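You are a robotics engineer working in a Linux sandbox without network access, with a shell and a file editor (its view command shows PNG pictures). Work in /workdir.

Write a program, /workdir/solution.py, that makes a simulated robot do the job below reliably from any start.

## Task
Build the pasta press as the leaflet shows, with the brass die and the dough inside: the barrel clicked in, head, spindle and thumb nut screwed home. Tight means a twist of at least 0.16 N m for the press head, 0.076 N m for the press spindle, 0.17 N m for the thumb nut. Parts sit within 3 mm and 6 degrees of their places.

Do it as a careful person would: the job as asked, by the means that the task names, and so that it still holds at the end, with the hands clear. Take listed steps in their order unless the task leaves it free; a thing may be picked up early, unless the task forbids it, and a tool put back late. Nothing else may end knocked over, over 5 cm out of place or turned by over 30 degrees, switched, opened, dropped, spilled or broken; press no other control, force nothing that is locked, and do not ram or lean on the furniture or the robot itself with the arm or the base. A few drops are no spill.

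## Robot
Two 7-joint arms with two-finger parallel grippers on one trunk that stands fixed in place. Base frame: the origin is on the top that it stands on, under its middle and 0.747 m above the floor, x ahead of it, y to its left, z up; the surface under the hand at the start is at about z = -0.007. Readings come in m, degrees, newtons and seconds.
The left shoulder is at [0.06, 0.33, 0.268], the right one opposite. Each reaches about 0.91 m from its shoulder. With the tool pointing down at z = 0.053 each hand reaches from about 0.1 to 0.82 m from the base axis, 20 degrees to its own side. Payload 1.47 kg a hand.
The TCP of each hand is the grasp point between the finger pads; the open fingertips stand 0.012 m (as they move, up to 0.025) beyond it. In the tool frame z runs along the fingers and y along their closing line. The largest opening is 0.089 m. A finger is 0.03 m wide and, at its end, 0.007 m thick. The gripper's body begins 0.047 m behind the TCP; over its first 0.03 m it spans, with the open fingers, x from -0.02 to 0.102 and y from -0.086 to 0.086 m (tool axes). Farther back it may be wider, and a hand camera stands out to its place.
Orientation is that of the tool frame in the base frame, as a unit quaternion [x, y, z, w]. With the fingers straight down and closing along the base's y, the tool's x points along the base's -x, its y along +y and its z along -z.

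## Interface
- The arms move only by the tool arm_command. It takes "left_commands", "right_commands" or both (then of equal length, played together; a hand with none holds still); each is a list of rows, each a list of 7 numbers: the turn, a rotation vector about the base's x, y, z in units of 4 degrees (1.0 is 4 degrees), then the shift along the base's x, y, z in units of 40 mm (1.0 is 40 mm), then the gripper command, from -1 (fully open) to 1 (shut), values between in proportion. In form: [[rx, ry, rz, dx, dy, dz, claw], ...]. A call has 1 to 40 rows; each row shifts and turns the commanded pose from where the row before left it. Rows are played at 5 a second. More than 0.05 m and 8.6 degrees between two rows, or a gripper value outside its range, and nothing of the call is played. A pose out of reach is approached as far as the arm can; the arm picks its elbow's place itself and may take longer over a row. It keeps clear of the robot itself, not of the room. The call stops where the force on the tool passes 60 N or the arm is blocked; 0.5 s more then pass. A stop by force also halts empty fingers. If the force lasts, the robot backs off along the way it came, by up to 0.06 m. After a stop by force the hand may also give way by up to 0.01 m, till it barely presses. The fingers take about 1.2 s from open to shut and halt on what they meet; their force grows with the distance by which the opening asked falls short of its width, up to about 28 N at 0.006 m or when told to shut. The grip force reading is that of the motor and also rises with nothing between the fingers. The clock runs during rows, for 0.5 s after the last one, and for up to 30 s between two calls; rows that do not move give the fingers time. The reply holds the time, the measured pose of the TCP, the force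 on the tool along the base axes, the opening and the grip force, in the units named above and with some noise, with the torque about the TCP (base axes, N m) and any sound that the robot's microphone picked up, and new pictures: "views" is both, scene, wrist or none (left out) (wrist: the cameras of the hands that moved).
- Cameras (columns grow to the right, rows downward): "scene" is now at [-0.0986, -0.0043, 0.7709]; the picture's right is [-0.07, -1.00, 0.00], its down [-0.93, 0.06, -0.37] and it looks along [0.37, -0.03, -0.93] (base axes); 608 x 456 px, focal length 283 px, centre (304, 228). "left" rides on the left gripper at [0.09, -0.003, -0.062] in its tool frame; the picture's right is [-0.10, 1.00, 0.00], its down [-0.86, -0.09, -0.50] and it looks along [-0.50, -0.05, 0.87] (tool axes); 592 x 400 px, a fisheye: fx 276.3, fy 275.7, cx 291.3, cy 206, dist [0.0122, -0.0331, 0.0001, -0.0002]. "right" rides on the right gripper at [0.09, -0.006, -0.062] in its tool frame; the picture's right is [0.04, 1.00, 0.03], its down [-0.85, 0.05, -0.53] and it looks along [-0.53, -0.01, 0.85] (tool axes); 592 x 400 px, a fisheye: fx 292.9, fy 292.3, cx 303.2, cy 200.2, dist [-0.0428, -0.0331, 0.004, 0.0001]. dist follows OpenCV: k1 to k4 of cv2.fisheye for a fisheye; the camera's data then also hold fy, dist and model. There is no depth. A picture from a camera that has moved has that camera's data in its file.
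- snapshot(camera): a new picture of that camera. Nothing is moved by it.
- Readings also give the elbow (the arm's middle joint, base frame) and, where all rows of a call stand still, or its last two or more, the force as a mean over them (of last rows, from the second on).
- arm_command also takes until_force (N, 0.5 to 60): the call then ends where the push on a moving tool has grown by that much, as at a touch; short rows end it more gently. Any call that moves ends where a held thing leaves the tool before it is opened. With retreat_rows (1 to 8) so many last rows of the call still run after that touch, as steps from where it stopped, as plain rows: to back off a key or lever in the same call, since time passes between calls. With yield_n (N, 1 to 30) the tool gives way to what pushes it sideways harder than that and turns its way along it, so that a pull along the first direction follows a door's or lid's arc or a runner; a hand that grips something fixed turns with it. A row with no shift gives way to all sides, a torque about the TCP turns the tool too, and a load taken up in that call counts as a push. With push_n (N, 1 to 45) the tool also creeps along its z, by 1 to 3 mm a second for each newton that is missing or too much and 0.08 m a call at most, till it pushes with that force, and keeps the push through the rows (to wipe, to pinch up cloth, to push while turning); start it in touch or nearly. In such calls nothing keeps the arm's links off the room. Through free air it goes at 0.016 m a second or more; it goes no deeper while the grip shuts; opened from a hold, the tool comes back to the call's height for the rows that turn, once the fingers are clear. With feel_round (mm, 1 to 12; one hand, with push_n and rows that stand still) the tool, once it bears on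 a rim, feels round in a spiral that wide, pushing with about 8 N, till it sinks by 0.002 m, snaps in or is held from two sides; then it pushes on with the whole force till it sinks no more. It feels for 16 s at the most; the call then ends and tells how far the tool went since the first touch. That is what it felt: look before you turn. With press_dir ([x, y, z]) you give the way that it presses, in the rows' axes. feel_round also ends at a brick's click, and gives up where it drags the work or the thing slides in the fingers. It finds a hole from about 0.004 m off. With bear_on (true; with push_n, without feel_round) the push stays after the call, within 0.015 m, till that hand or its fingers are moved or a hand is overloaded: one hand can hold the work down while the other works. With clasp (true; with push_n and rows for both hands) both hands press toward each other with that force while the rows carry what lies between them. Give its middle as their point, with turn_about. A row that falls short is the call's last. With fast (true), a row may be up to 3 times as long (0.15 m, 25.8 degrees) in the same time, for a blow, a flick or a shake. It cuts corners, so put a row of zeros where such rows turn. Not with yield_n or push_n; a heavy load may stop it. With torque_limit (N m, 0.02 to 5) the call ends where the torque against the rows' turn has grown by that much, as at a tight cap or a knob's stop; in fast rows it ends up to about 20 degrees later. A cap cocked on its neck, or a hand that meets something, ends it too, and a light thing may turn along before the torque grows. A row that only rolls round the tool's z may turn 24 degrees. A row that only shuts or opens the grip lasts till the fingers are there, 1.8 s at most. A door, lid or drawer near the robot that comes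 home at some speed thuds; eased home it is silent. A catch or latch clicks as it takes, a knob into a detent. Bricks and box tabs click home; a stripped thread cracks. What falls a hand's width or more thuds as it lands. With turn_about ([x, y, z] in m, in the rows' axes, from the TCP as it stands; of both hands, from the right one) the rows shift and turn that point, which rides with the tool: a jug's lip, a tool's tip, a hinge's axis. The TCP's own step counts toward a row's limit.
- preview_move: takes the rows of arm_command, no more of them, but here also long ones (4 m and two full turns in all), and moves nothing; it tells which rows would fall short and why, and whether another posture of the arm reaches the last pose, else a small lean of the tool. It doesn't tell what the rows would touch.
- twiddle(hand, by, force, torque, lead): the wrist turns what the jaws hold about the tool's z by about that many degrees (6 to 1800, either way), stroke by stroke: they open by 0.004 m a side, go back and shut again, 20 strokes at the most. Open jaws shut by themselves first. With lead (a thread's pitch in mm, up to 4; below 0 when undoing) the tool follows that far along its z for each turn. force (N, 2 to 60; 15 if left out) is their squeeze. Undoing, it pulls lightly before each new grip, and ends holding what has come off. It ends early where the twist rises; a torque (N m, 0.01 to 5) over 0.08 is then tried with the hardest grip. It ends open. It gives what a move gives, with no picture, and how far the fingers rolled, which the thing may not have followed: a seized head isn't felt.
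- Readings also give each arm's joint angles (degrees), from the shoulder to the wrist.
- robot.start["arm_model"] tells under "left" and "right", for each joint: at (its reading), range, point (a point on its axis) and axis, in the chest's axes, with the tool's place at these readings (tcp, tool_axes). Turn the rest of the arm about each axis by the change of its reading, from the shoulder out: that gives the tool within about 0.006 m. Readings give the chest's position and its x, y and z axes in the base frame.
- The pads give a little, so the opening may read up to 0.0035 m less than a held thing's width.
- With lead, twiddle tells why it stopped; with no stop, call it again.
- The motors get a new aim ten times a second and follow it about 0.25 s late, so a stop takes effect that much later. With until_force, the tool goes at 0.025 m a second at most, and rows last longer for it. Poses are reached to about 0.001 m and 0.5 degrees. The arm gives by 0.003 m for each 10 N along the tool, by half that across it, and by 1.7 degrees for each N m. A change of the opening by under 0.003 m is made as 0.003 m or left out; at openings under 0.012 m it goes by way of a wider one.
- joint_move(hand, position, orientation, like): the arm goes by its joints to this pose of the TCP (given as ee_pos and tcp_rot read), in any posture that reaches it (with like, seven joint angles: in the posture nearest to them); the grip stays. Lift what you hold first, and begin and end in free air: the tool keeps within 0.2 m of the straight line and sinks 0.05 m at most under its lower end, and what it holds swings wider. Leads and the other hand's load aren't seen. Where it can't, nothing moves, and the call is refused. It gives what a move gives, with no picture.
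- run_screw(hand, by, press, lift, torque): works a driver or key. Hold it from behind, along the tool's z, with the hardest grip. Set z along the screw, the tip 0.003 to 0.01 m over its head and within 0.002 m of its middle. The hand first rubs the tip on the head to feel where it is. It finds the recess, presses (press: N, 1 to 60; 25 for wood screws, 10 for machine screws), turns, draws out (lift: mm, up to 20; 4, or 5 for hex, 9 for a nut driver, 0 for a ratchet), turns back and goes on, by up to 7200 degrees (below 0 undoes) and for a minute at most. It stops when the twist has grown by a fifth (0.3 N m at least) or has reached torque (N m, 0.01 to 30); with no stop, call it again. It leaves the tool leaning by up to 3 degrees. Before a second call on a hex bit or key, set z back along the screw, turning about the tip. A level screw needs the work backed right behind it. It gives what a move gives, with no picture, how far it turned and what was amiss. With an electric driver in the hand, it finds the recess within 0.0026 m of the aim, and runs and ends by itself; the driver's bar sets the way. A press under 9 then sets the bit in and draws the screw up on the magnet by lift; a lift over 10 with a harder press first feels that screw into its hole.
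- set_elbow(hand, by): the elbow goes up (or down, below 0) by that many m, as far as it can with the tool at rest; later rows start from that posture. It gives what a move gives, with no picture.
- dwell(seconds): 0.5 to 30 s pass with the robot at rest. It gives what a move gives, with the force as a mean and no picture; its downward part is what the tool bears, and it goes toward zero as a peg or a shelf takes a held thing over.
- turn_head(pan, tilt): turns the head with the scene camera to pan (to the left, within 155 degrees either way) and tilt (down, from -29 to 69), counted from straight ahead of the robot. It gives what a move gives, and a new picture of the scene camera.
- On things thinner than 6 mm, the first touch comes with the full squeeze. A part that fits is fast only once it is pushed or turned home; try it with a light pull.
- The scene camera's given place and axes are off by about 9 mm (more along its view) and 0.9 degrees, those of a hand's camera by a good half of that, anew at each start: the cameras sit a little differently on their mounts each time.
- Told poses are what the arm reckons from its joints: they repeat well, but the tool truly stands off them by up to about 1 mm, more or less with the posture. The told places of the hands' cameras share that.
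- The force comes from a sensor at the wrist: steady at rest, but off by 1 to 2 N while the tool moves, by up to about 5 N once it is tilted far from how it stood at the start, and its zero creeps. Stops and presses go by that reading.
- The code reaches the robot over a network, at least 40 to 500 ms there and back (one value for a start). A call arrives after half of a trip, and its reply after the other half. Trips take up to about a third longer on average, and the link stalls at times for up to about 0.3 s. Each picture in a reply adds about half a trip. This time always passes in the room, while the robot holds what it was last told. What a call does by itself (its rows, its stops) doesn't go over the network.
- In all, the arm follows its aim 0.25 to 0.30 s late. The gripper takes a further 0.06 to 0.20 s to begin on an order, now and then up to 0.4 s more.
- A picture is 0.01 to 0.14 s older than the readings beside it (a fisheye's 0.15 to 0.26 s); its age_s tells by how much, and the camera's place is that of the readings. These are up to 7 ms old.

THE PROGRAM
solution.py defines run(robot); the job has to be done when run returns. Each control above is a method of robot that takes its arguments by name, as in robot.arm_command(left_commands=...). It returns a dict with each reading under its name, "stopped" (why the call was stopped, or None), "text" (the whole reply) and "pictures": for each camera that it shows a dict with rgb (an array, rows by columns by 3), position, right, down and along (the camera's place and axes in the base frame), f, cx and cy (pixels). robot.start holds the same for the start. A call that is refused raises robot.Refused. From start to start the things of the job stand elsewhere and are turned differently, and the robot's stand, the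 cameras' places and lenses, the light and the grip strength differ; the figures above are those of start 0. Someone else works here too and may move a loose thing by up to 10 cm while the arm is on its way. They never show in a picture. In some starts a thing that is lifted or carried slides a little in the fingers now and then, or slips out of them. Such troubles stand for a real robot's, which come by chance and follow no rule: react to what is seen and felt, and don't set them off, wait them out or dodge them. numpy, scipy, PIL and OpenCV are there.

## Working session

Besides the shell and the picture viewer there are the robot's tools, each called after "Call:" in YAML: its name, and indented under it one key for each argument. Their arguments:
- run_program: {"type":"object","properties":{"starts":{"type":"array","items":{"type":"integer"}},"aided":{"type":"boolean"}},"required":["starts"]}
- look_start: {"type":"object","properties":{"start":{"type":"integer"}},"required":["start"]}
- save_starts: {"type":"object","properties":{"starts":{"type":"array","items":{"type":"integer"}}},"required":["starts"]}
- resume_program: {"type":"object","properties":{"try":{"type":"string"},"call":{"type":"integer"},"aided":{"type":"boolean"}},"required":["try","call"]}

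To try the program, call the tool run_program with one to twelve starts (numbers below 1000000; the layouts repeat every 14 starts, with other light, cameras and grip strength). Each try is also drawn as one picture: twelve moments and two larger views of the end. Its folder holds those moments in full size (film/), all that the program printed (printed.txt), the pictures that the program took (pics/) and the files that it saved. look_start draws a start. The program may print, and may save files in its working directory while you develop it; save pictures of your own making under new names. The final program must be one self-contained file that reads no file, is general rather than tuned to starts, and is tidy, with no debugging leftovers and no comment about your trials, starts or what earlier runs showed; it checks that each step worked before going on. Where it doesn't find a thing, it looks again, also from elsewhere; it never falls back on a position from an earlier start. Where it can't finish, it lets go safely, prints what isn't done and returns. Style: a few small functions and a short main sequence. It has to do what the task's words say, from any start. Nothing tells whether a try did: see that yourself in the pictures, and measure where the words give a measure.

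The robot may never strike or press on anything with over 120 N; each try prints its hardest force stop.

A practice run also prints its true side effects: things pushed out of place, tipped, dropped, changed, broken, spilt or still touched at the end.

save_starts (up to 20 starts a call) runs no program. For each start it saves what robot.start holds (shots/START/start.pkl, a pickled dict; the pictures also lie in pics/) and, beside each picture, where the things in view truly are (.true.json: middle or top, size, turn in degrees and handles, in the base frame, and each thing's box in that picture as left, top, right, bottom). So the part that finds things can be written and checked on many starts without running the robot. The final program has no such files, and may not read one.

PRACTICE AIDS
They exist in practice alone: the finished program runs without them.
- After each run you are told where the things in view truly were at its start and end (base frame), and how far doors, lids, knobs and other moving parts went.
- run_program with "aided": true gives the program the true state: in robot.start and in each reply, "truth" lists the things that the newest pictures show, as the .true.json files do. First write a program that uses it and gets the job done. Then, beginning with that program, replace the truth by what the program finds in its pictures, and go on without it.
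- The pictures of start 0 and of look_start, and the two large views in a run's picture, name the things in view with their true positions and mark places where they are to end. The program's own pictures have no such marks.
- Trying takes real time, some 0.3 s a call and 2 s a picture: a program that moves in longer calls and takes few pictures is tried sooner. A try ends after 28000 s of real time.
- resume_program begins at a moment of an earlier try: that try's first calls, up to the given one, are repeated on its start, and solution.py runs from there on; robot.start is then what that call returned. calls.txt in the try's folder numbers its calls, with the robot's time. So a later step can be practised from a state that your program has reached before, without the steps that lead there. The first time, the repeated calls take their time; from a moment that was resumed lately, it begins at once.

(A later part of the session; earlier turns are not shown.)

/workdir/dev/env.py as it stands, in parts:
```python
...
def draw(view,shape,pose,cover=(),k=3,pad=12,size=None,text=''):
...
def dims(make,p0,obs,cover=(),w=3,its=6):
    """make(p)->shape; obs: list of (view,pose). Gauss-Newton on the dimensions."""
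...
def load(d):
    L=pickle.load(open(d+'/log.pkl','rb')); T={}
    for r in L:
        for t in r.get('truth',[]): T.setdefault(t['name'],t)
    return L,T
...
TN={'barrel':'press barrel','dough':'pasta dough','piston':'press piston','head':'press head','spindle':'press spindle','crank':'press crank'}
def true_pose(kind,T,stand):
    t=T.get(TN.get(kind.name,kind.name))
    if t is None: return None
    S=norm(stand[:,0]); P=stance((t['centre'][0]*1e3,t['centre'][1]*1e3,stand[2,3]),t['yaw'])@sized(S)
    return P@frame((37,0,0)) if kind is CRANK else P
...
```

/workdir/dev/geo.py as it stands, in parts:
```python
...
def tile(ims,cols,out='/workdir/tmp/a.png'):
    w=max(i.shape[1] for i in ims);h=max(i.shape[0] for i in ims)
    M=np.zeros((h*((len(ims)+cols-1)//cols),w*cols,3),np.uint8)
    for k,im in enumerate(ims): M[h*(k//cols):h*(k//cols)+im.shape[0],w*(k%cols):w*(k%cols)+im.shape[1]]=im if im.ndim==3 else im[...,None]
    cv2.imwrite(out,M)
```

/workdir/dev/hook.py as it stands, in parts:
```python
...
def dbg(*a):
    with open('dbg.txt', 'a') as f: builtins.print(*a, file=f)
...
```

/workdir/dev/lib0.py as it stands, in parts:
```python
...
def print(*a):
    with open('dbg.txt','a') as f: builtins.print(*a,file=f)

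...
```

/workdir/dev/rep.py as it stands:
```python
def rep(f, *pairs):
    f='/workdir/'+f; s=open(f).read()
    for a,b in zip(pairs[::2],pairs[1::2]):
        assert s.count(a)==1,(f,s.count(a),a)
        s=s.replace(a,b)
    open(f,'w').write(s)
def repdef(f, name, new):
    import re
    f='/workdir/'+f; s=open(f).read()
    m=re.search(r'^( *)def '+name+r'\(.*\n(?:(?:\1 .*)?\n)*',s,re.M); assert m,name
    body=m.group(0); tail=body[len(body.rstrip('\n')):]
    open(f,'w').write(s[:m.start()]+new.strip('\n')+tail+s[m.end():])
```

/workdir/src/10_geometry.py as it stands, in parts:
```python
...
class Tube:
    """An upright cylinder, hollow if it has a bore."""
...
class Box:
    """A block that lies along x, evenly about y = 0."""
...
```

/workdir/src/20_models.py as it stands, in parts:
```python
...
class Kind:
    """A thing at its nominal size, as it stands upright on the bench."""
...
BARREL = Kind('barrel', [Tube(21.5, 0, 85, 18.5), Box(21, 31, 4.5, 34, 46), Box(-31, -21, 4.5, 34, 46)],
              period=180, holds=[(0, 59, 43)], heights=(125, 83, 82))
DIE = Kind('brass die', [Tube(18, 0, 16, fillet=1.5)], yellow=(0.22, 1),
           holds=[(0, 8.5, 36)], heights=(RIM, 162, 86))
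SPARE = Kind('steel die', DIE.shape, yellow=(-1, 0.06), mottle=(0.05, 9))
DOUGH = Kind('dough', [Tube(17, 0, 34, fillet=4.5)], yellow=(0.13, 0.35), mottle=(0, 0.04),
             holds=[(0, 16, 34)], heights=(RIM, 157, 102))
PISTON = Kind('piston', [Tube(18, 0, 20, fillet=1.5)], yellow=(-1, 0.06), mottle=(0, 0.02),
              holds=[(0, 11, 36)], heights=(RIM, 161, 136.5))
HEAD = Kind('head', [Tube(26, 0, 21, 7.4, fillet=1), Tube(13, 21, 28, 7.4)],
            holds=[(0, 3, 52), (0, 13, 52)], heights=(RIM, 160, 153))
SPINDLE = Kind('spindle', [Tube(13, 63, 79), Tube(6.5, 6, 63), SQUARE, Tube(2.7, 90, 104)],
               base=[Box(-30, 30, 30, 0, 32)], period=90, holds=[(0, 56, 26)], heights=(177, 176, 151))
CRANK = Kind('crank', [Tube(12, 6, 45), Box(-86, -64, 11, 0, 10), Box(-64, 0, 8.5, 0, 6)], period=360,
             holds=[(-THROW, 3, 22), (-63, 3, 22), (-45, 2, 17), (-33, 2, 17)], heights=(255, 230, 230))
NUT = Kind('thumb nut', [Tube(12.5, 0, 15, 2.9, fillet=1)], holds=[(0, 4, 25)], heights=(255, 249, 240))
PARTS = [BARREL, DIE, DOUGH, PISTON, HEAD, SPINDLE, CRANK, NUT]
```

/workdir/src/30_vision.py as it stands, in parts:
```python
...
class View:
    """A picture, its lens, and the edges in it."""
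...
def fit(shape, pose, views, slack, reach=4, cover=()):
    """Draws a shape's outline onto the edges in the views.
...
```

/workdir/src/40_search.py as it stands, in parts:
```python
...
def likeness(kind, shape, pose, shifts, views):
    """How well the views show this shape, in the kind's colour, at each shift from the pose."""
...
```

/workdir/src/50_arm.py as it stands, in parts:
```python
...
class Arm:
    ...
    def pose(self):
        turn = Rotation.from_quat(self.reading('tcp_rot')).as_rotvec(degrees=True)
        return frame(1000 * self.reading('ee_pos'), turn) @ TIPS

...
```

```bash
cd /workdir && cat > dev/sm.sh <<'E'
# usage: sm.sh RUN  -> one block a start
for d in /workdir/runs/$1_*; do echo "== ${d##*_start} $(grep -c ^DONE $d/dbg.txt) done, $(tail -1 $d/dbg.txt)"; grep -E "TROUBLE|CRASH|NOCLICK|left the tool|${2:-zzzz}" $d/dbg.txt | sed 's/ q [-0-9 ]*/ /' | cut -c1-${W:-170}; done
E
cat > dev/lg.sh <<'E'
# usage: lg.sh RUN START FROM TO
awk -v a=$3 -v b=$4 '$1 ~ /^[0-9]+$/ {n=$1} n>=a && n<=b' /workdir/runs/$1_start$2/dbg.txt | sed -E "${Q:-s/ q [-0-9 ]*/ /}; s/stopped in row ([0-9]+) \([a-z]+ hand\): /STOP\1 /; s/the force on the tool changed by as much as was asked.*/force/; s/; the commanded pose.*//; s/the (left|right) tool went since the first touch:/went/; s/^([0-9]+) [a-z_]+\/([a-z_]+\/)/\1 \2/" | grep -vE "${X:-look/rest}" | cut -c1-${W:-200}
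E
sh dev/sm.sh 030; grep -h -E '^(COLUMN|RINGTOP|CAL)' runs/030_*/dbg.txt | cut -c1-48 | awk '/^COL/{printf "%.2f ",$2} /^RING/{printf "%.2f ",$2} /^CAL/{printf "%s %s | ", $5,$9}'
```

```text
== 100 6 done, real 1382 cpu 166
   TROUBLE in sight it is not where it was TRUE 316 82 z-8..82 yaw -77 tilt 0
   TROUBLE in sight it is not where it was TRUE 57 -145 z-8..39 yaw -97 tilt 0
   TROUBLE in fetch no hand gets there TRUE 57 -145 z-8..39 yaw -97 tilt 0
   TROUBLE in sight it is not where it was TRUE 57 -145 z-8..39 yaw -97 tilt 0
   TROUBLE in install not fetched TRUE 57 -145 z-8..39 yaw -97 tilt 0
CRASH Trouble('not fetched') run:860 run:821 install:808
== 102 8 done, real 1440 cpu 111
== 104 3 done, real 644 cpu 103
   TROUBLE in sight it is not where it was TRUE 124 -107 z-10..11 yaw -115 tilt 0
   TROUBLE in sight it is not where it was TRUE 124 -107 z-10..11 yaw -115 tilt 0
   TROUBLE in sight it is not where it was TRUE 124 -107 z-10..11 yaw -115 tilt 0
   TROUBLE in install not fetched TRUE 124 -107 z-10..11 yaw -115 tilt 0
CRASH Trouble('not fetched') run:860 run:821 install:808
== 105 6 done, real 1231 cpu 137
   TROUBLE in fetch no hand gets there TRUE 12 -116 z-3..45 yaw -76 tilt 0
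   TROUBLE in fetch no hand gets there TRUE 12 -116 z-3..45 yaw -76 tilt 0
   TROUBLE in fetch no hand gets there TRUE 12 -116 z-3..45 yaw -76 tilt 0
   TROUBLE in install not fetched TRUE 12 -116 z-3..45 yaw -76 tilt 0
CRASH Trouble('not fetched') run:860 run:821 install:808
== 107 3 done, real 969 cpu 175
   TROUBLE in sight it is not where it was TRUE 227 108 z-4..31 yaw -94 tilt 0
   TROUBLE in sight it is not where it was TRUE 227 108 z-4..31 yaw -94 tilt 0
   TROUBLE in sight it is not where it was TRUE 167 130 z-4..17 yaw -127 tilt 0
   TROUBLE in sight it is not where it was TRUE 167 130 z-4..17 yaw -127 tilt 0
   TROUBLE in sight it is not where it was TRUE 167 130 z-4..17 yaw -127 tilt 0
   TROUBLE in install not fetched TRUE 167 130 z-4..17 yaw -127 tilt 0
CRASH Trouble('not fetched') run:860 run:821 install:808
== 109 6 done, real 1208 cpu 102
   TROUBLE in enter it did not go in TRUE 223 30 z227..272 yaw 66 tilt 0
CRASH Trouble('it did not go in') run:860 run:821 install:809 enter:723
== 111 1 done, real 610 cpu 119
   TROUBLE in sight it is not where it was TRUE 177 -73 z-9..7 yaw -77 tilt 0
   TROUBLE in sight it is not where it was TRUE 177 -73 z-9..7 yaw -77 tilt 0
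   TROUBLE in sight it is not where it was TRUE 177 -73 z-9..7 yaw -77 tilt 0
   TROUBLE in install not fetched TRUE 177 -73 z-9..7 yaw -77 tilt 0
CRASH Trouble('not fetched') run:860 run:821 install:808
== 112 3 done, real 719 cpu 95
   TROUBLE in install it sticks in the mouth of the barrel TRUE 205 -31 z166..188 yaw -62 tilt 1
CRASH Trouble('it sticks in the mouth of the barrel') run:860 run:821 install:810 drop_in:761
== 115 3 done, real 864 cpu 127
   TROUBLE in sight it is not where it was TRUE 267 117 z0..85 yaw -34 tilt 0
   TROUBLE in install it sticks in the mouth of the barrel TRUE 186 -19 z159..179 yaw -115 tilt 0
CRASH Trouble('it sticks in the mouth of the barrel') run:860 run:821 install:810 drop_in:761
== 120 2 done, real 725 cpu 116
   TROUBLE in sight it is not where it was TRUE 392 179 z-6..30 yaw -90 tilt 0
240 approach/travel/swing l t492 (311.8 46.2 320.3 h-56.8 t0.3) F -0.7 0.8 0.1 w27.2 0.1 like 70 -16 0 114 0 81 13  heard: thud stopped (left hand): the held thing left t
   TROUBLE in enter it slipped out of the fingers TRUE 392 179 z302..338 yaw -90 tilt 0
CRASH Trouble('it slipped out of the fingers') run:860 run:821 install:809 enter:713 approach:540 travel:482 swing:468 call:421
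== 127 5 done, real 818 cpu 81
   TROUBLE in enter the left arm fell short TRUE 501 350 z185..279 yaw 15 tilt 0
CRASH Trouble('the left arm fell short') run:860 run:821 install:809 enter:716 move:441
== 145 2 done, real 438 cpu 69
   TROUBLE in fetch the hand met something on its way down TRUE 229 347 z-9..26 yaw 25 tilt 0
   TROUBLE in install the left arm fell short TRUE 229 347 z-9..26 yaw 25 tilt 0
CRASH Trouble('the left arm fell short') run:860 run:821 install:805 rise:464 move:441
0.41 0.51 -8.4 1.059 | 0.36 0.56 -7.3 1.055 | -0.12 0.08 -9.6 0.928 | 0.23 0.13 -9.0 0.927 | 1.19 -10.1 1.036 | 0.19 0.09 -2.3 1.047 | 0.91 1.01 -2.4 1.046 | 0.68 0.78 -2.8 1.024 | -0.54 -0.64 -3.6 1.030 | -0.27 -0.17 -3.5 0.996 | -0.11 0.09 -4.1 0.999 | 0.07 -8.9 1.016 | 0.22 0.02 -6.5 1.059 | -0.26 0.04 -6.6 1.063 | 0.39 0.49 -0.2 1.000 | -0.44 -0.24 -0.4 1.004 | 0.68 0.58 -5.9 1.044 | 0.49 0.59 -4.6 1.042 | -0.42 -0.52 -9.1 0.951 | -0.58 -0.58 -8.9 1.046 | 
```

```bash
cd /workdir && for d in runs/030_*; do echo -n "${d##*_start}: "; grep 'install/click/rest' $d/dbg.txt | sed -E 's/.*\(([-0-9.]+) ([-0-9.]+) ([-0-9.]+) h.* F ([-0-9.]+) ([-0-9.]+) ([-0-9.]+) w.* q [-0-9 ]*/z\3 F\6 /' | cut -c1-40 | tr '\n' '|'; grep '^DONE barrel' $d/dbg.txt | cut -c13-; done; sh dev/lg.sh 030 112 246 256; sh dev/lg.sh 030 115 279 288;  sh dev/lg.sh 030 127 272 281
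```

```text
100: z131.5 F14.64 |z131.5 F24.28 |z129.1 F31.86 heard: snap|(199.0 -26.7 79.2 h86.3 t0.0) TRUE 198 -26 z79..169 yaw -94 tilt 0
102: z110.6 F10.44 |z110.2 F23.74 |z109.2 F33.41 heard: snap|(202.8 -29.8 67.0 h85.9 t-0.0) TRUE 203 -29 z66..145 yaw -94 tilt 0
104: z124.8 F13.59 heard: snap|(195.6 -355.2 74.8 h96.6 t-0.0) TRUE 196 -355 z76..164 yaw -84 tilt 0
105: z134.8 F12.66 |z131.9 F20.52 |z130.8 F33.62 heard: snap|(206.1 -23.5 83.4 h-89.3 t0.0) TRUE 206 -23 z83..172 yaw 91 tilt 0
107: z130.6 F13.01 heard: snap|(205.3 -11.4 80.8 h89.8 t0.0) TRUE 206 -12 z81..168 yaw -90 tilt 0
109: z127.4 F12.82 |z124.0 F20.88 heard: snap|(207.9 -4.2 77.8 h92.9 t0.0) TRUE 207 -4 z77..162 yaw -87 tilt 0
111: z122.7 F11.82 heard: snap|(204.2 -355.7 74.4 h96.1 t-0.0) TRUE 204 -355 z74..161 yaw -83 tilt 0
112: z132.6 F13.62 heard: snap|(205.5 -31.5 80.4 h88.4 t-0.0) TRUE 205 -31 z81..171 yaw -92 tilt 0
115: z131.9 F13.81 |z128.3 F19.54 |z128.1 F33.48 |z127.4 F43.99 heard: snap|(186.6 -18.5 81.9 h87.2 t0.0) TRUE 187 -19 z82..167 yaw -93 tilt 0
120: z133.7 F13.65 |z129.0 F18.4 |z127.6 F32.17 heard: snap|(190.9 -42.0 80.8 h83.2 t0.0) TRUE 191 -42 z80..169 yaw -97 tilt 0
127: z116.8 F14.04 |z116.8 F24.05 |z116.6 F33.26 |z111.9 F38.45 heard: snap|(500.8 349.6 68.8 h-137.4 t-0.0) TRUE 501 350 z70..150 yaw 45 tilt 0
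145: z126.5 F10.95 heard: snap|(492.7 392.2 76.8 h-132.3 t-0.0) TRUE 492 392 z77..166 yaw 48 tilt 0
246 enter/rest l t495 (205.3 -30.5 177.2 h-51.3 t-1.1) F 1.18 -1.36 4.89 w37.6 27.4 went [-0.0004, 0.0012, -0.0021] STOP3 it sank and bears again, or is held from two sides
   held piston (205.7 -30.9 166.3 h-0.9 t-1.0) TRUE 205 -31 z166..188 yaw -62 tilt 1
248 grip/rest l t498 (205.3 -30.5 177.2 h-51.3 t-1.1) F 0.64 -0.34 0.8 w51.6 0.0 
249 let_go/move l t500 (205.5 -30.4 222.2 h-51.3 t-1.1) F 0.42 -0.19 0.57 w51.6 0.2 
251 grip/rest l t503 (205.4 -30.4 222.1 h-51.3 t-1.1) F 0.46 -0.19 0.52 w0.0 16.5 
252 rise/move l t505 (205.0 -30.0 319.8 h-51.3 t-1.1) F 0.49 -0.25 0.98 w0.0 16.7 
253 travel/swing l t506 (205.6 -31.2 320.0 h-68.2 t0.3) F 0.4 -0.2 0.5 w0.0 17.1 
255 tamp/move l t508 (205.5 -30.8 192.8 h-68.0 t-0.1) F 0.87 -0.43 0.45 w0.0 16.3 
256 tamp/feel l t511 (205.9 -31.8 185.8 h-68.0 t-0.1) F 0.4 -0.2 0.8 w0.0 16.7 STOP13 force
   TROUBLE in install it sticks in the mouth of the barrel TRUE 205 -31 z166..188 yaw -62 tilt 1
CRASH Trouble('it sticks in the mouth of the barrel') run:860 run:821 install:810 drop_in:761
real 719 cpu 95
279 grip/rest l t612 (186.3 -18.2 170.6 h-62.4 t16.3) F 0.07 0.11 -0.6 w49.6 0.0 
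280 let_go/move l t614 (179.8 -15.9 211.6 h-63.1 t17.5) F -0.23 0.56 -0.53 w49.6 0.0 
281 let_go/move l t616 (186.2 -19.1 215.7 h-62.5 t16.1) F 0.19 0.4 -0.62 w49.6 0.1 
283 grip/rest l t619 (186.2 -19.1 215.6 h-62.0 t16.1) F -0.07 0.41 -0.71 w0.0 22.7 
284 rise/move l t621 (185.8 -18.8 319.7 h-62.0 t16.1) F 0.02 0.71 -0.34 w0.0 22.9 
285 travel/swing l t622 (186.4 -18.7 319.8 h-70.0 t0.1) F -0.3 0.0 -0.6 w0.0 22.7 
287 tamp/move l t625 (186.8 -18.7 190.5 h-70.0 t-0.1) F -0.13 -0.01 -0.67 w0.0 22.7 
288 tamp/feel l t628 (186.9 -19.2 178.0 h-70.0 t-0.1) F 0.0 0.1 -0.3 w0.0 22.3 STOP15 force
   TROUBLE in install it sticks in the mouth of the barrel TRUE 186 -19 z159..179 yaw -115 tilt 0
CRASH Trouble('it sticks in the mouth of the barrel') run:860 run:821 install:810 drop_in:761
real 864 cpu 127
   held spindle (503.2 350.0 163.8 h-168.2 t-0.6) TRUE 504 350 z170..264 yaw 14 tilt 1
273 rise/move l t659 (505.3 349.4 318.9 h1.8 t0.3) F -0.02 -0.29 -6.6 w24.0 27.9 
274 rise/move l t661 (503.6 350.0 319.9 h1.8 t0.2) F 0.21 -0.34 -7.23 w24.0 27.9 
   held spindle (503.8 350.2 266.3 h-168.2 t-0.3) TRUE 504 350 z272..366 yaw 14 tilt 1
276 travel/swing l t663 (500.1 350.0 319.5 h2.4 t0.3) F 0.3 -0.1 -7.1 w24.0 27.9 
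278 enter/move l t665 (500.4 349.7 232.6 h2.7 t-0.4) F 0.47 -0.18 -7.34 w24.0 28.1 
   held spindle (501.0 349.3 179.3 h-167.3 t0.3) TRUE 501 350 z185..279 yaw 15 tilt 0
280 enter/move l t668 (501.0 349.8 223.4 h2.7 t0.3) F -0.7 0.53 4.12 w24.0 28.0 
281 enter/move l t670 (503.5 350.2 222.8 h2.4 t-0.4) F -0.33 1.28 13.7 w24.0 28.0 
   TROUBLE in enter the left arm fell short TRUE 501 350 z185..279 yaw 15 tilt 0
CRASH Trouble('the left arm fell short') run:860 run:821 install:809 enter:716 move:441
real 818 cpu 81
```

```bash
cd /workdir && sh dev/lg.sh 030 127 265 272; sh dev/lg.sh 030 102 1 999 | sed -n '/^STEP head/,$p' | grep -E 'enter/(feel|rest)|screw|DONE|held' | awk '!/held/ || (++k%3==0)' | cut -c1-210; Q=s/zzz// sh dev/lg.sh 030 115 273 281 | grep -v held
```

```text
265 travel/swing l t633 (500.9 349.4 319.7 h2.9 t-0.3) F 0.5 -0.1 -1.1 w24.0 27.5 
267 enter/move l t635 (499.6 349.9 232.7 h2.3 t0.4) F 0.4 -0.07 -1.42 w24.0 28.5 
   held spindle (499.8 350.0 179.4 h-167.7 t-0.4) TRUE 500 350 z185..279 yaw 14 tilt 0
269 enter/move l t638 (500.1 349.7 217.2 h2.7 t0.3) F -0.18 -0.4 0.69 w24.0 27.8 
270 enter/feel l t639 (500.1 349.7 217.2 h2.7 t0.2) F 0.4 -0.2 0.4 w24.0 28.2 STOP2 force
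271 enter/rest l t656 (503.1 349.9 217.3 h1.9 t0.7) F 0.08 -0.55 4.01 w24.0 28.9 went [0.0034, 0.0002, 0.0002]
   held spindle (503.2 350.0 163.8 h-168.2 t-0.6) TRUE 504 350 z170..264 yaw 14 tilt 1
287 enter/feel r t615 (203.1 -28.2 145.4 h56.4 t16.0) F 1.54 1.75 -2.84 w48.5 26.1 STOP8 force
   held head (202.8 -28.6 139.2 h-63.5 t0.2) TRUE 203 -29 z139..165 yaw 177 tilt 0
290 screw/move r t620 (202.8 -29.1 141.5 h56.5 t0.2) F 0.52 -0.16 -0.16 w62.3 0.2 
292 install/screw r t689 (202.9 -28.6 136.4 h-144.3 t-0.5) F 0.4 -0.13 -0.24 w73.2 0.1 fingers rolled: 1100.0 strokes: 7
293 install/screw r t716 (202.4 -28.6 136.2 h-43.4 t1.0) F 0.4 -0.23 -0.19 w73.2 0.0 fingers rolled: 135.0 strokes: 3 stopped: the twist at the wrist rose to the torque asked for
295 screw/move r t720 (202.7 -28.9 181.0 h-43.4 t1.0) F 0.54 -0.26 -0.23 w62.3 0.0 
DONE head (202.6 -29.2 132.4 h-63.9 t0.0) TRUE 203 -29 z133..159 yaw 47 tilt 0
321 enter/feel r t769 (202.8 -29.2 207.2 h65.7 t0.5) F 0.3 0.0 0.1 w23.6 27.9 STOP4 force
   held spindle (202.6 -29.4 154.3 h85.9 t0.2) TRUE 203 -29 z160..251 yaw -95 tilt 0
324 screw/move r t774 (202.7 -29.0 206.3 h65.7 t0.3) F 0.51 -0.06 -0.19 w37.2 0.0 
326 install/screw r t838 (202.4 -28.9 189.9 h-145.8 t0.6) F 0.54 0.0 -0.76 w35.2 0.1 fingers rolled: 1110.0 strokes: 7
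327 install/screw r t883 (202.7 -28.8 184.2 h40.7 t-0.5) F 0.63 -0.11 -0.14 w35.5 0.1 fingers rolled: 394.0 strokes: 5 stopped: the twist at the wrist rose to the torque asked for
329 screw/move r t886 (202.2 -28.4 229.3 h40.7 t-0.5) F 0.68 -0.05 -0.19 w38.8 0.0 
DONE spindle (202.4 -29.5 130.6 h16.1 t0.0) TRUE 203 -29 z136..227 yaw -166 tilt 0
370 enter/feel r t962 (201.4 -29.6 213.1 h16.0 t-24.0) F 0.62 -1.1 3.37 w20.3 28.1 STOP16 force
   held crank (269.8 -10.0 205.4 h16.0 t-0.1) TRUE 236 -19 z205..247 yaw 16 tilt 0
DONE crank (269.5 -9.9 203.9 h16.1 t0.0) TRUE 239 -19 z196..250 yaw 14 tilt 8
400 enter/feel r t1017 (202.4 -29.2 226.1 h46.7 t7.8) F 0.67 -0.14 -0.62 w23.6 28.2 STOP7 force
   held thumb nut (202.3 -29.2 221.2 h-33.7 t-0.2) TRUE 203 -29 z221..235 yaw -139 tilt 0
403 screw/move r t1022 (202.9 -29.0 225.4 h46.7 t-0.1) F 0.59 0.16 -0.22 w37.6 0.0 
405 install/screw r t1086 (202.7 -28.6 222.8 h-144.1 t0.5) F 0.59 0.05 -0.33 w35.5 0.0 fingers rolled: 1090.0 strokes: 7
406 install/screw r t1168 (202.3 -27.7 219.4 h-81.9 t0.4) F 0.67 0.13 -0.26 w35.5 0.1 fingers rolled: 905.0 strokes: 8
407 install/screw r t1196 (202.5 -28.3 219.3 h-56.9 t0.6) F 0.51 0.09 -0.25 w35.5 0.2 fingers rolled: 206.0 strokes: 3 stopped: the twist at the wrist rose to the torque asked for
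409 screw/move r t1200 (202.1 -28.5 264.5 h-56.9 t0.6) F 0.6 0.03 -0.37 w35.5 0.1 
DONE thumb nut (202.6 -29.2 213.2 h-33.9 t-0.0) TRUE 203 -29 z216..230 yaw 158 tilt 0
273 enter/move l t587 (186.4 -17.7 198.8 h-62.9 t16.1) F -0.13 0.42 -0.88 w35.6 28.1 q 64 -4 3 120 2 79 4 
275 enter/move l t590 (186.5 -17.5 182.2 h-63.4 t16.1) F -0.03 0.37 -0.96 w35.6 27.6 q 64 -3 3 122 2 76 4 
276 enter/feel l t592 (186.7 -18.3 175.9 h-62.9 t16.1) F 0.5 -0.7 -2.2 w35.6 28.4 q 64 -3 4 123 2 75 4  STOP5 force
277 enter/rest l t609 (186.2 -18.2 170.7 h-62.3 t16.2) F 0.4 0.05 3.63 w35.6 27.9 q 63 -2 5 123 2 74 5  went [-0.0008, 0.0002, -0.004]
279 grip/rest l t612 (186.3 -18.2 170.6 h-62.4 t16.3) F 0.07 0.11 -0.6 w49.6 0.0 q 63 -2 5 123 2 75 5 
280 let_go/move l t614 (179.8 -15.9 211.6 h-63.1 t17.5) F -0.23 0.56 -0.53 w49.6 0.0 q 63 -4 5 118 3 82 5 
281 let_go/move l t616 (186.2 -19.1 215.7 h-62.5 t16.1) F 0.19 0.4 -0.62 w49.6 0.1 q 62 -4 5 118 2 82 5 
```

```bash
cd /workdir && sh dev/lg.sh 030 127 1 999 | sed -n '/^STEP piston/,/^STEP spindle/p' | grep -E 'enter/(feel|rest)|screw|DONE|tamp/feel' | cut -c1-210; python - <<'E'
import pickle
L=pickle.load(open('/workdir/runs/030_start127/log.pkl','rb'))
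print([(r['n'],round(t['foot_top_z'][0]*1e3)) for r in L for t in r.get('truth',[]) if t['name']=='press barrel'][16:])
E
for d in 100 102 105 109; do sh dev/lg.sh 030 $d 1 999 | sed -n '/^STEP piston/,/^STEP crank/p' | grep -E 'enter/(rest)|install/screw [lr]|DONE|tamp/feel' | cut -c1-170; done
```

```text
190 enter/feel l t415 (500.7 349.8 155.7 h2.7 t-0.3) F 0.42 -0.22 1.68 w34.0 27.7 STOP7 force
200 tamp/feel l t434 (501.9 349.0 140.5 h2.4 t-0.5) F 0.17 0.23 4.51 w0.0 21.9 
DONE piston (500.8 349.6 120.7 h132.6 t0.0) TRUE 501 349 z122..142 yaw 20 tilt 1
227 enter/feel l t487 (501.1 349.8 145.4 h13.0 t-0.0) F 1.3 0.1 -2.3 w50.4 27.9 STOP7 force
230 screw/move l t491 (501.3 349.8 146.2 h13.0 t-0.0) F 0.48 -0.19 0.14 w64.0 0.2 
232 install/screw l t562 (500.6 349.5 140.9 h12.7 t-0.8) F 0.24 0.07 -0.15 w64.8 0.1 fingers rolled: 888.0 strokes: 8 stopped: the twist at the wrist rose to the torque asked for
234 screw/move l t566 (500.5 349.5 186.4 h12.7 t-0.8) F 0.16 -0.43 0.05 w64.8 0.0 
DONE head (500.8 349.6 136.3 h132.6 t0.0) TRUE 501 350 z137..164 yaw -98 tilt 0
[(77, 70), (87, 71), (96, 70), (101, 70), (104, 70), (107, 70), (109, 70), (112, 70), (117, 70), (120, 70), (123, 70), (131, 70), (136, 70), (139, 70), (142, 70), (144, 70), (147, 70), (151, 70), (154, 70), (157, 70), (167, 70), (172, 70), (175, 70), (178, 70), (180, 70), (183, 70), (188, 70), (191, 70), (194, 70), (203, 70), (209, 70), (212, 70), (215, 70), (217, 70), (220, 70), (225, 70), (228, 70), (231, 70), (233, 70), (235, 70), (237, 70), (242, 70), (245, 70), (248, 70), (250, 70), (253, 70), (257, 70), (261, 70), (264, 71), (268, 71), (272, 70), (275, 173), (279, 86)]
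291 tamp/feel l t653 (199.6 -27.7 157.8 h-68.7 t-0.1) F -0.27 0.4 4.03 w0.0 21.7 
DONE piston (199.0 -26.7 136.7 h-3.7 t-0.0) TRUE 199 -26 z136..157 yaw -97 tilt 0
319 enter/rest r t717 (199.2 -25.3 168.4 h56.0 t16.2) F 0.47 0.95 1.78 w55.7 27.8 went [0.0, 0.0001, 0.0] STOP3 it sank and bears again, or is held from two sides
324 install/screw r t789 (198.9 -25.5 159.3 h-145.6 t-0.8) F -0.47 -0.53 -0.14 w70.1 0.1 fingers rolled: 1100.0 strokes: 7
325 install/screw r t814 (198.6 -25.3 158.1 h-77.5 t-0.4) F -0.29 0.16 -0.1 w69.6 0.1 fingers rolled: 139.0 strokes: 3 stopped: the twist at the wrist rose to the torque 
DONE head (198.7 -25.9 153.6 h26.2 t-0.0) TRUE 198 -26 z154..183 yaw 117 tilt 0
358 install/screw r t940 (198.8 -25.0 219.6 h-144.6 t0.2) F -0.04 -0.03 -0.66 w41.3 0.0 fingers rolled: 1100.0 strokes: 7
359 install/screw r t976 (198.8 -25.5 215.9 h-11.0 t-0.6) F -0.26 0.25 -0.05 w40.8 0.1 fingers rolled: 272.0 strokes: 4 stopped: the twist at the wrist rose to the torque
DONE spindle (198.5 -26.2 151.5 h12.2 t0.0) TRUE 198 -26 z158..262 yaw 10 tilt 0
262 tamp/feel l t560 (202.9 -30.1 134.7 h-68.2 t0.0) F -0.03 0.51 2.49 w0.0 22.3 
DONE piston (202.8 -29.8 117.5 h-4.1 t0.0) TRUE 203 -29 z117..135 yaw -65 tilt 0
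292 install/screw r t689 (202.9 -28.6 136.4 h-144.3 t-0.5) F 0.4 -0.13 -0.24 w73.2 0.1 fingers rolled: 1100.0 strokes: 7
293 install/screw r t716 (202.4 -28.6 136.2 h-43.4 t1.0) F 0.4 -0.23 -0.19 w73.2 0.0 fingers rolled: 135.0 strokes: 3 stopped: the twist at the wrist rose to the torque a
DONE head (202.6 -29.2 132.4 h-63.9 t0.0) TRUE 203 -29 z133..159 yaw 47 tilt 0
326 install/screw r t838 (202.4 -28.9 189.9 h-145.8 t0.6) F 0.54 0.0 -0.76 w35.2 0.1 fingers rolled: 1110.0 strokes: 7
327 install/screw r t883 (202.7 -28.8 184.2 h40.7 t-0.5) F 0.63 -0.11 -0.14 w35.5 0.1 fingers rolled: 394.0 strokes: 5 stopped: the twist at the wrist rose to the torque 
DONE spindle (202.4 -29.5 130.6 h16.1 t0.0) TRUE 203 -29 z136..227 yaw -166 tilt 0
254 tamp/feel l t573 (206.1 -23.6 159.9 h-67.6 t-0.1) F -0.1 0.96 2.76 w0.0 21.9 
DONE piston (206.1 -23.5 140.4 h-29.3 t-0.0) TRUE 206 -23 z140..161 yaw -104 tilt 0
284 install/screw r t712 (205.8 -23.2 162.4 h-63.0 t-0.1) F 0.25 0.19 0.14 w71.2 0.0 fingers rolled: 1052.0 strokes: 8 stopped: the twist at the wrist rose to the torque 
DONE head (205.9 -23.2 157.8 h-59.1 t-0.0) TRUE 206 -23 z158..187 yaw -123 tilt 0
317 install/screw r t838 (206.1 -22.9 223.0 h-140.1 t0.4) F 0.67 0.16 -0.75 w40.8 0.1 fingers rolled: 1100.0 strokes: 7
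318 install/screw r t874 (205.8 -23.5 219.4 h27.0 t-0.6) F 0.35 -0.05 0.13 w40.3 0.0 fingers rolled: 245.0 strokes: 4 stopped: the twist at the wrist rose to the torque a
DONE spindle (205.7 -23.5 155.7 h42.9 t0.0) TRUE 206 -23 z162..265 yaw 41 tilt 0
250 enter/rest l t573 (207.8 -3.9 166.1 h-67.2 t8.2) F -0.81 0.95 3.16 w36.1 27.2 went [-0.0001, 0.0006, -0.0053] STOP3 it sank and bears again, or is held from two sides
260 tamp/feel l t594 (208.1 -4.9 152.9 h-66.2 t-0.2) F -0.91 1.27 5.37 w0.0 22.2 
DONE piston (207.9 -4.2 132.3 h32.9 t-0.0) TRUE 208 -4 z133..153 yaw -42 tilt 0
293 install/screw l t722 (207.4 -3.9 152.8 h132.4 t0.4) F -0.54 0.44 -0.04 w66.0 0.1 fingers rolled: 1070.0 strokes: 7
294 install/screw l t746 (207.2 -4.1 152.3 h-152.5 t-0.5) F -0.19 0.12 -0.11 w66.4 0.0 fingers rolled: 98.0 strokes: 3 stopped: the twist at the wrist rose to the torque 
DONE head (207.9 -4.2 148.7 h92.9 t-0.0) TRUE 207 -4 z149..177 yaw -72 tilt 0
328 install/screw r t873 (207.1 -3.5 209.8 h-137.3 t-0.3) F -0.24 -0.5 -0.77 w38.1 0.0 fingers rolled: 1090.0 strokes: 7
329 install/screw r t909 (207.4 -3.8 206.1 h27.9 t0.6) F -0.39 -0.35 -0.32 w37.6 0.0 fingers rolled: 245.0 strokes: 4 stopped: the twist at the wrist rose to the torque a
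DONE spindle (207.5 -4.2 146.9 h66.8 t0.0) TRUE 207 -4 z153..251 yaw 64 tilt 0
```

```bash
cd /workdir
cat >> dev/env.py <<'E'
KIND={k.name:k for k in PARTS+[SPARE]}
def looks(run,tagpart=''):
    for d in sorted(glob.glob(f'/workdir/runs/{run}*')):
        for r in pickle.load(open(d+'/log.pkl','rb')):
            if 'mount' in r and tagpart in r['tag']:
                r['s']=d.split('start')[1]; yield r
def vw(r): return View(list(r['pictures'].values())[0],r['mount'])
def tr(r,kind): return {t['name']:t for t in r['truth']}.get(TN.get(kind.name,kind.name))
def tp(r,kind): return true_pose(kind,{t['name']:t for t in r['truth']},r['stand'])
E
cat > tmp/t22.py <<'E'
exec(open('/workdir/dev/env.py').read())
ims=[];seen=set()
R=list(looks('030','sight/'))
pickle.dump(R,open('tmp/sights.pkl','wb'))
for r in R:
    k=KIND[r['cur']]
    if 'seen' not in r and (r['s'],k) not in seen:
        seen.add((r['s'],k)); v=vw(r); P=tp(r,k)
        l=likeness(k,k.shape,P,np.zeros((1,3)),[v])[0]; l2=likeness(Kind('',k.shape),k.shape,P,np.zeros((1,3)),[v])[0]
        ims.append(draw(v,k.shape,P,pad=50,size=330,text='%s %d %.2f %.2f z%d'%(r['s'],r['n'],l,l2,r['hand'][2,3])))
tile(ims,4)
E
grep -n "def tile" -A8 dev/geo.py; python tmp/t22.py
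```

```text
35:def tile(ims,cols,out='/workdir/tmp/a.png'):
36-    w=max(i.shape[1] for i in ims);h=max(i.shape[0] for i in ims)
37-    M=np.zeros((h*((len(ims)+cols-1)//cols),w*cols,3),np.uint8)
38-    for k,im in enumerate(ims): M[h*(k//cols):h*(k//cols)+im.shape[0],w*(k%cols):w*(k%cols)+im.shape[1]]=im if im.ndim==3 else im[...,None]
39-    cv2.imwrite(out,M)
```

View /workdir/tmp/a.png

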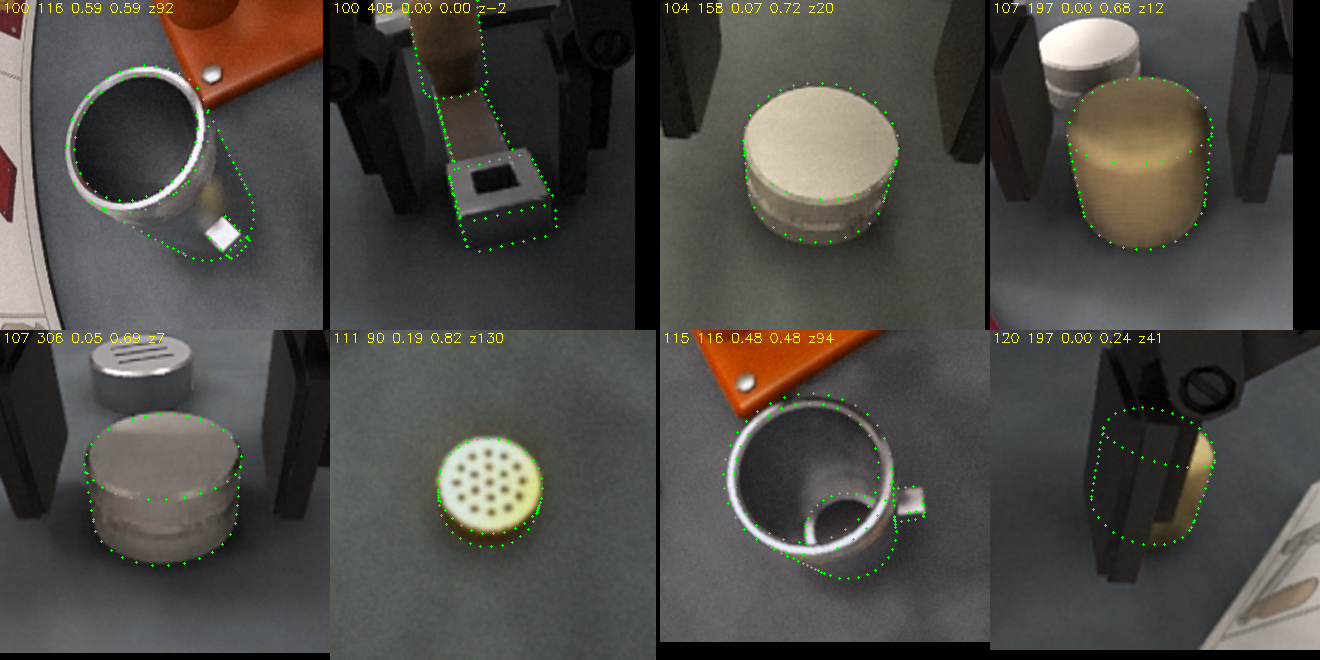

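```bash
cd /workdir && cat > tmp/t23.py <<'E'
exec(open('/workdir/dev/env.py').read())
R=pickle.load(open('tmp/sights.pkl','rb'))
G={}
for r in R:
    k=KIND[r['cur']]; G.setdefault(k,{}).setdefault((r['s'],tuple(tr(r,k)['centre'][:2]),r['stand'][0,3]),[]).append(r)
M={BARREL:(lambda p:[Tube(p[0],0,p[1],p[2],fillet=p[3]),Box(21,p[4],p[5],p[6],p[7]),Box(-p[4],-21,p[5],p[6],p[7])],[21.5,85,18.5,.5,31,4.5,34,46]),
DIE:(lambda p:[Tube(p[0],0,p[1],fillet=p[2])],[18.01,16,1.5]),DOUGH:(lambda p:[Tube(p[0],0,p[1],fillet=p[2])],[17.01,34,4.5]),PISTON:(lambda p:[Tube(p[0],0,p[1],fillet=p[2])],[18.01,20,1.5]),
HEAD:(lambda p:[Tube(p[0],0,p[1],fillet=p[2]),Tube(p[3],p[1],p[4],p[5])],[26.01,21,1,13.01,28,7.4]),
NUT:(lambda p:[Tube(p[0],0,p[1],p[3],fillet=p[2])],[12.5,15,1,2.9]),
SPINDLE:(lambda p:[Tube(p[0],p[1],p[2],fillet=p[3]),Tube(p[4],32,p[1]),Box(-p[5],p[5],p[5],p[2],p[6]),Tube(p[7],p[6],p[8]),Box(-p[9],p[9],p[9],0,p[10])],[13.01,63,79,.5,6.5,4.5,90,2.7,104,30,32]),
CRANK:(lambda p:[Tube(p[0],p[1],p[2],fillet=p[3]),Box(p[4],p[5],p[6],0,p[7]),Box(p[5],p[10],p[8],0,p[9])],[12.01,6,45,3,-86,-64,11,10,8.5,6,5])}
for k,g in G.items():
    make,p=M[k]; 
    for it in range(3):
        obs=[];err=[]
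        for rs in g.values():
            if len(rs)<2: continue
            V=[vw(r) for r in rs[:3]]; P0=tp(rs[0],k)
            P,_,q=fit(make(p),P0,V,(4,4,.3,0,0,5*bool(k.period)),4); obs+=[(v,P) for v in V]; err.append([*(inv(P0)@P)[:3,3],q])
        p=dims(make,p,obs,w=4)
    print(k.name,len(err),p,'err',np.mean(err,0),np.std(err,0))
    if k in (CRANK,SPINDLE,HEAD): globals().setdefault('ims',[]).extend(draw(v,make(p),P,size=320) for v,P in obs[1:3]+obs[-3:-1])
tile(ims,4)
E
OMP_NUM_THREADS=1 python tmp/t23.py
```

```text
barrel 12 [20.9189 84.4342 18.3791 -1.9627 30.4228  4.4188 35.8483 45.7552] err [ 0.2159  0.3588 -0.3606  0.5374] [0.529  0.4086 0.2863 0.0534]
brass die 12 [17.4041 15.8373  0.3775] err [ 0.3912  0.1058 -0.1009  0.7172] [0.5784 0.5019 0.3722 0.0554]
dough 10 [16.9014 33.5063  3.9461] err [ 0.0662  0.022  -0.0972  0.7859] [0.5271 0.591  0.2664 0.0517]
piston 9 [18.0024 19.3625  0.9834] err [ 0.0044 -0.0802 -0.0987  0.7909] [0.6704 0.3734 0.3442 0.0408]
head 5 [26.6192 21.1058 -0.0971 12.8653 27.9726  7.4339] err [-0.2143  0.0615 -0.1411  0.7454] [0.1329 0.3349 0.1313 0.0342]
spindle 5 [ 12.8047  65.0919  79.3048   1.2956   6.8095   4.5028  89.8824   2.0077 103.7884  30.0359  31.9011] err [-0.216  -0.1858 -0.0252  0.6771] [0.551  0.2407 0.1883 0.0616]
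crank 3 [ 11.9792   4.075   42.7343   5.1044 -86.0413 -64.0525  10.7742  10.6462   8.2823   3.1413   5.3354] err [ 0.4443 -0.1118  0.1694  0.7966] [0.6444 0.4646 0.2214 0.1558]
thumb nut 1 [12.616  14.7194 -0.4055  3.1422] err [ 0.1063  0.404  -0.2009  0.7455] [0. 0. 0. 0.]
```

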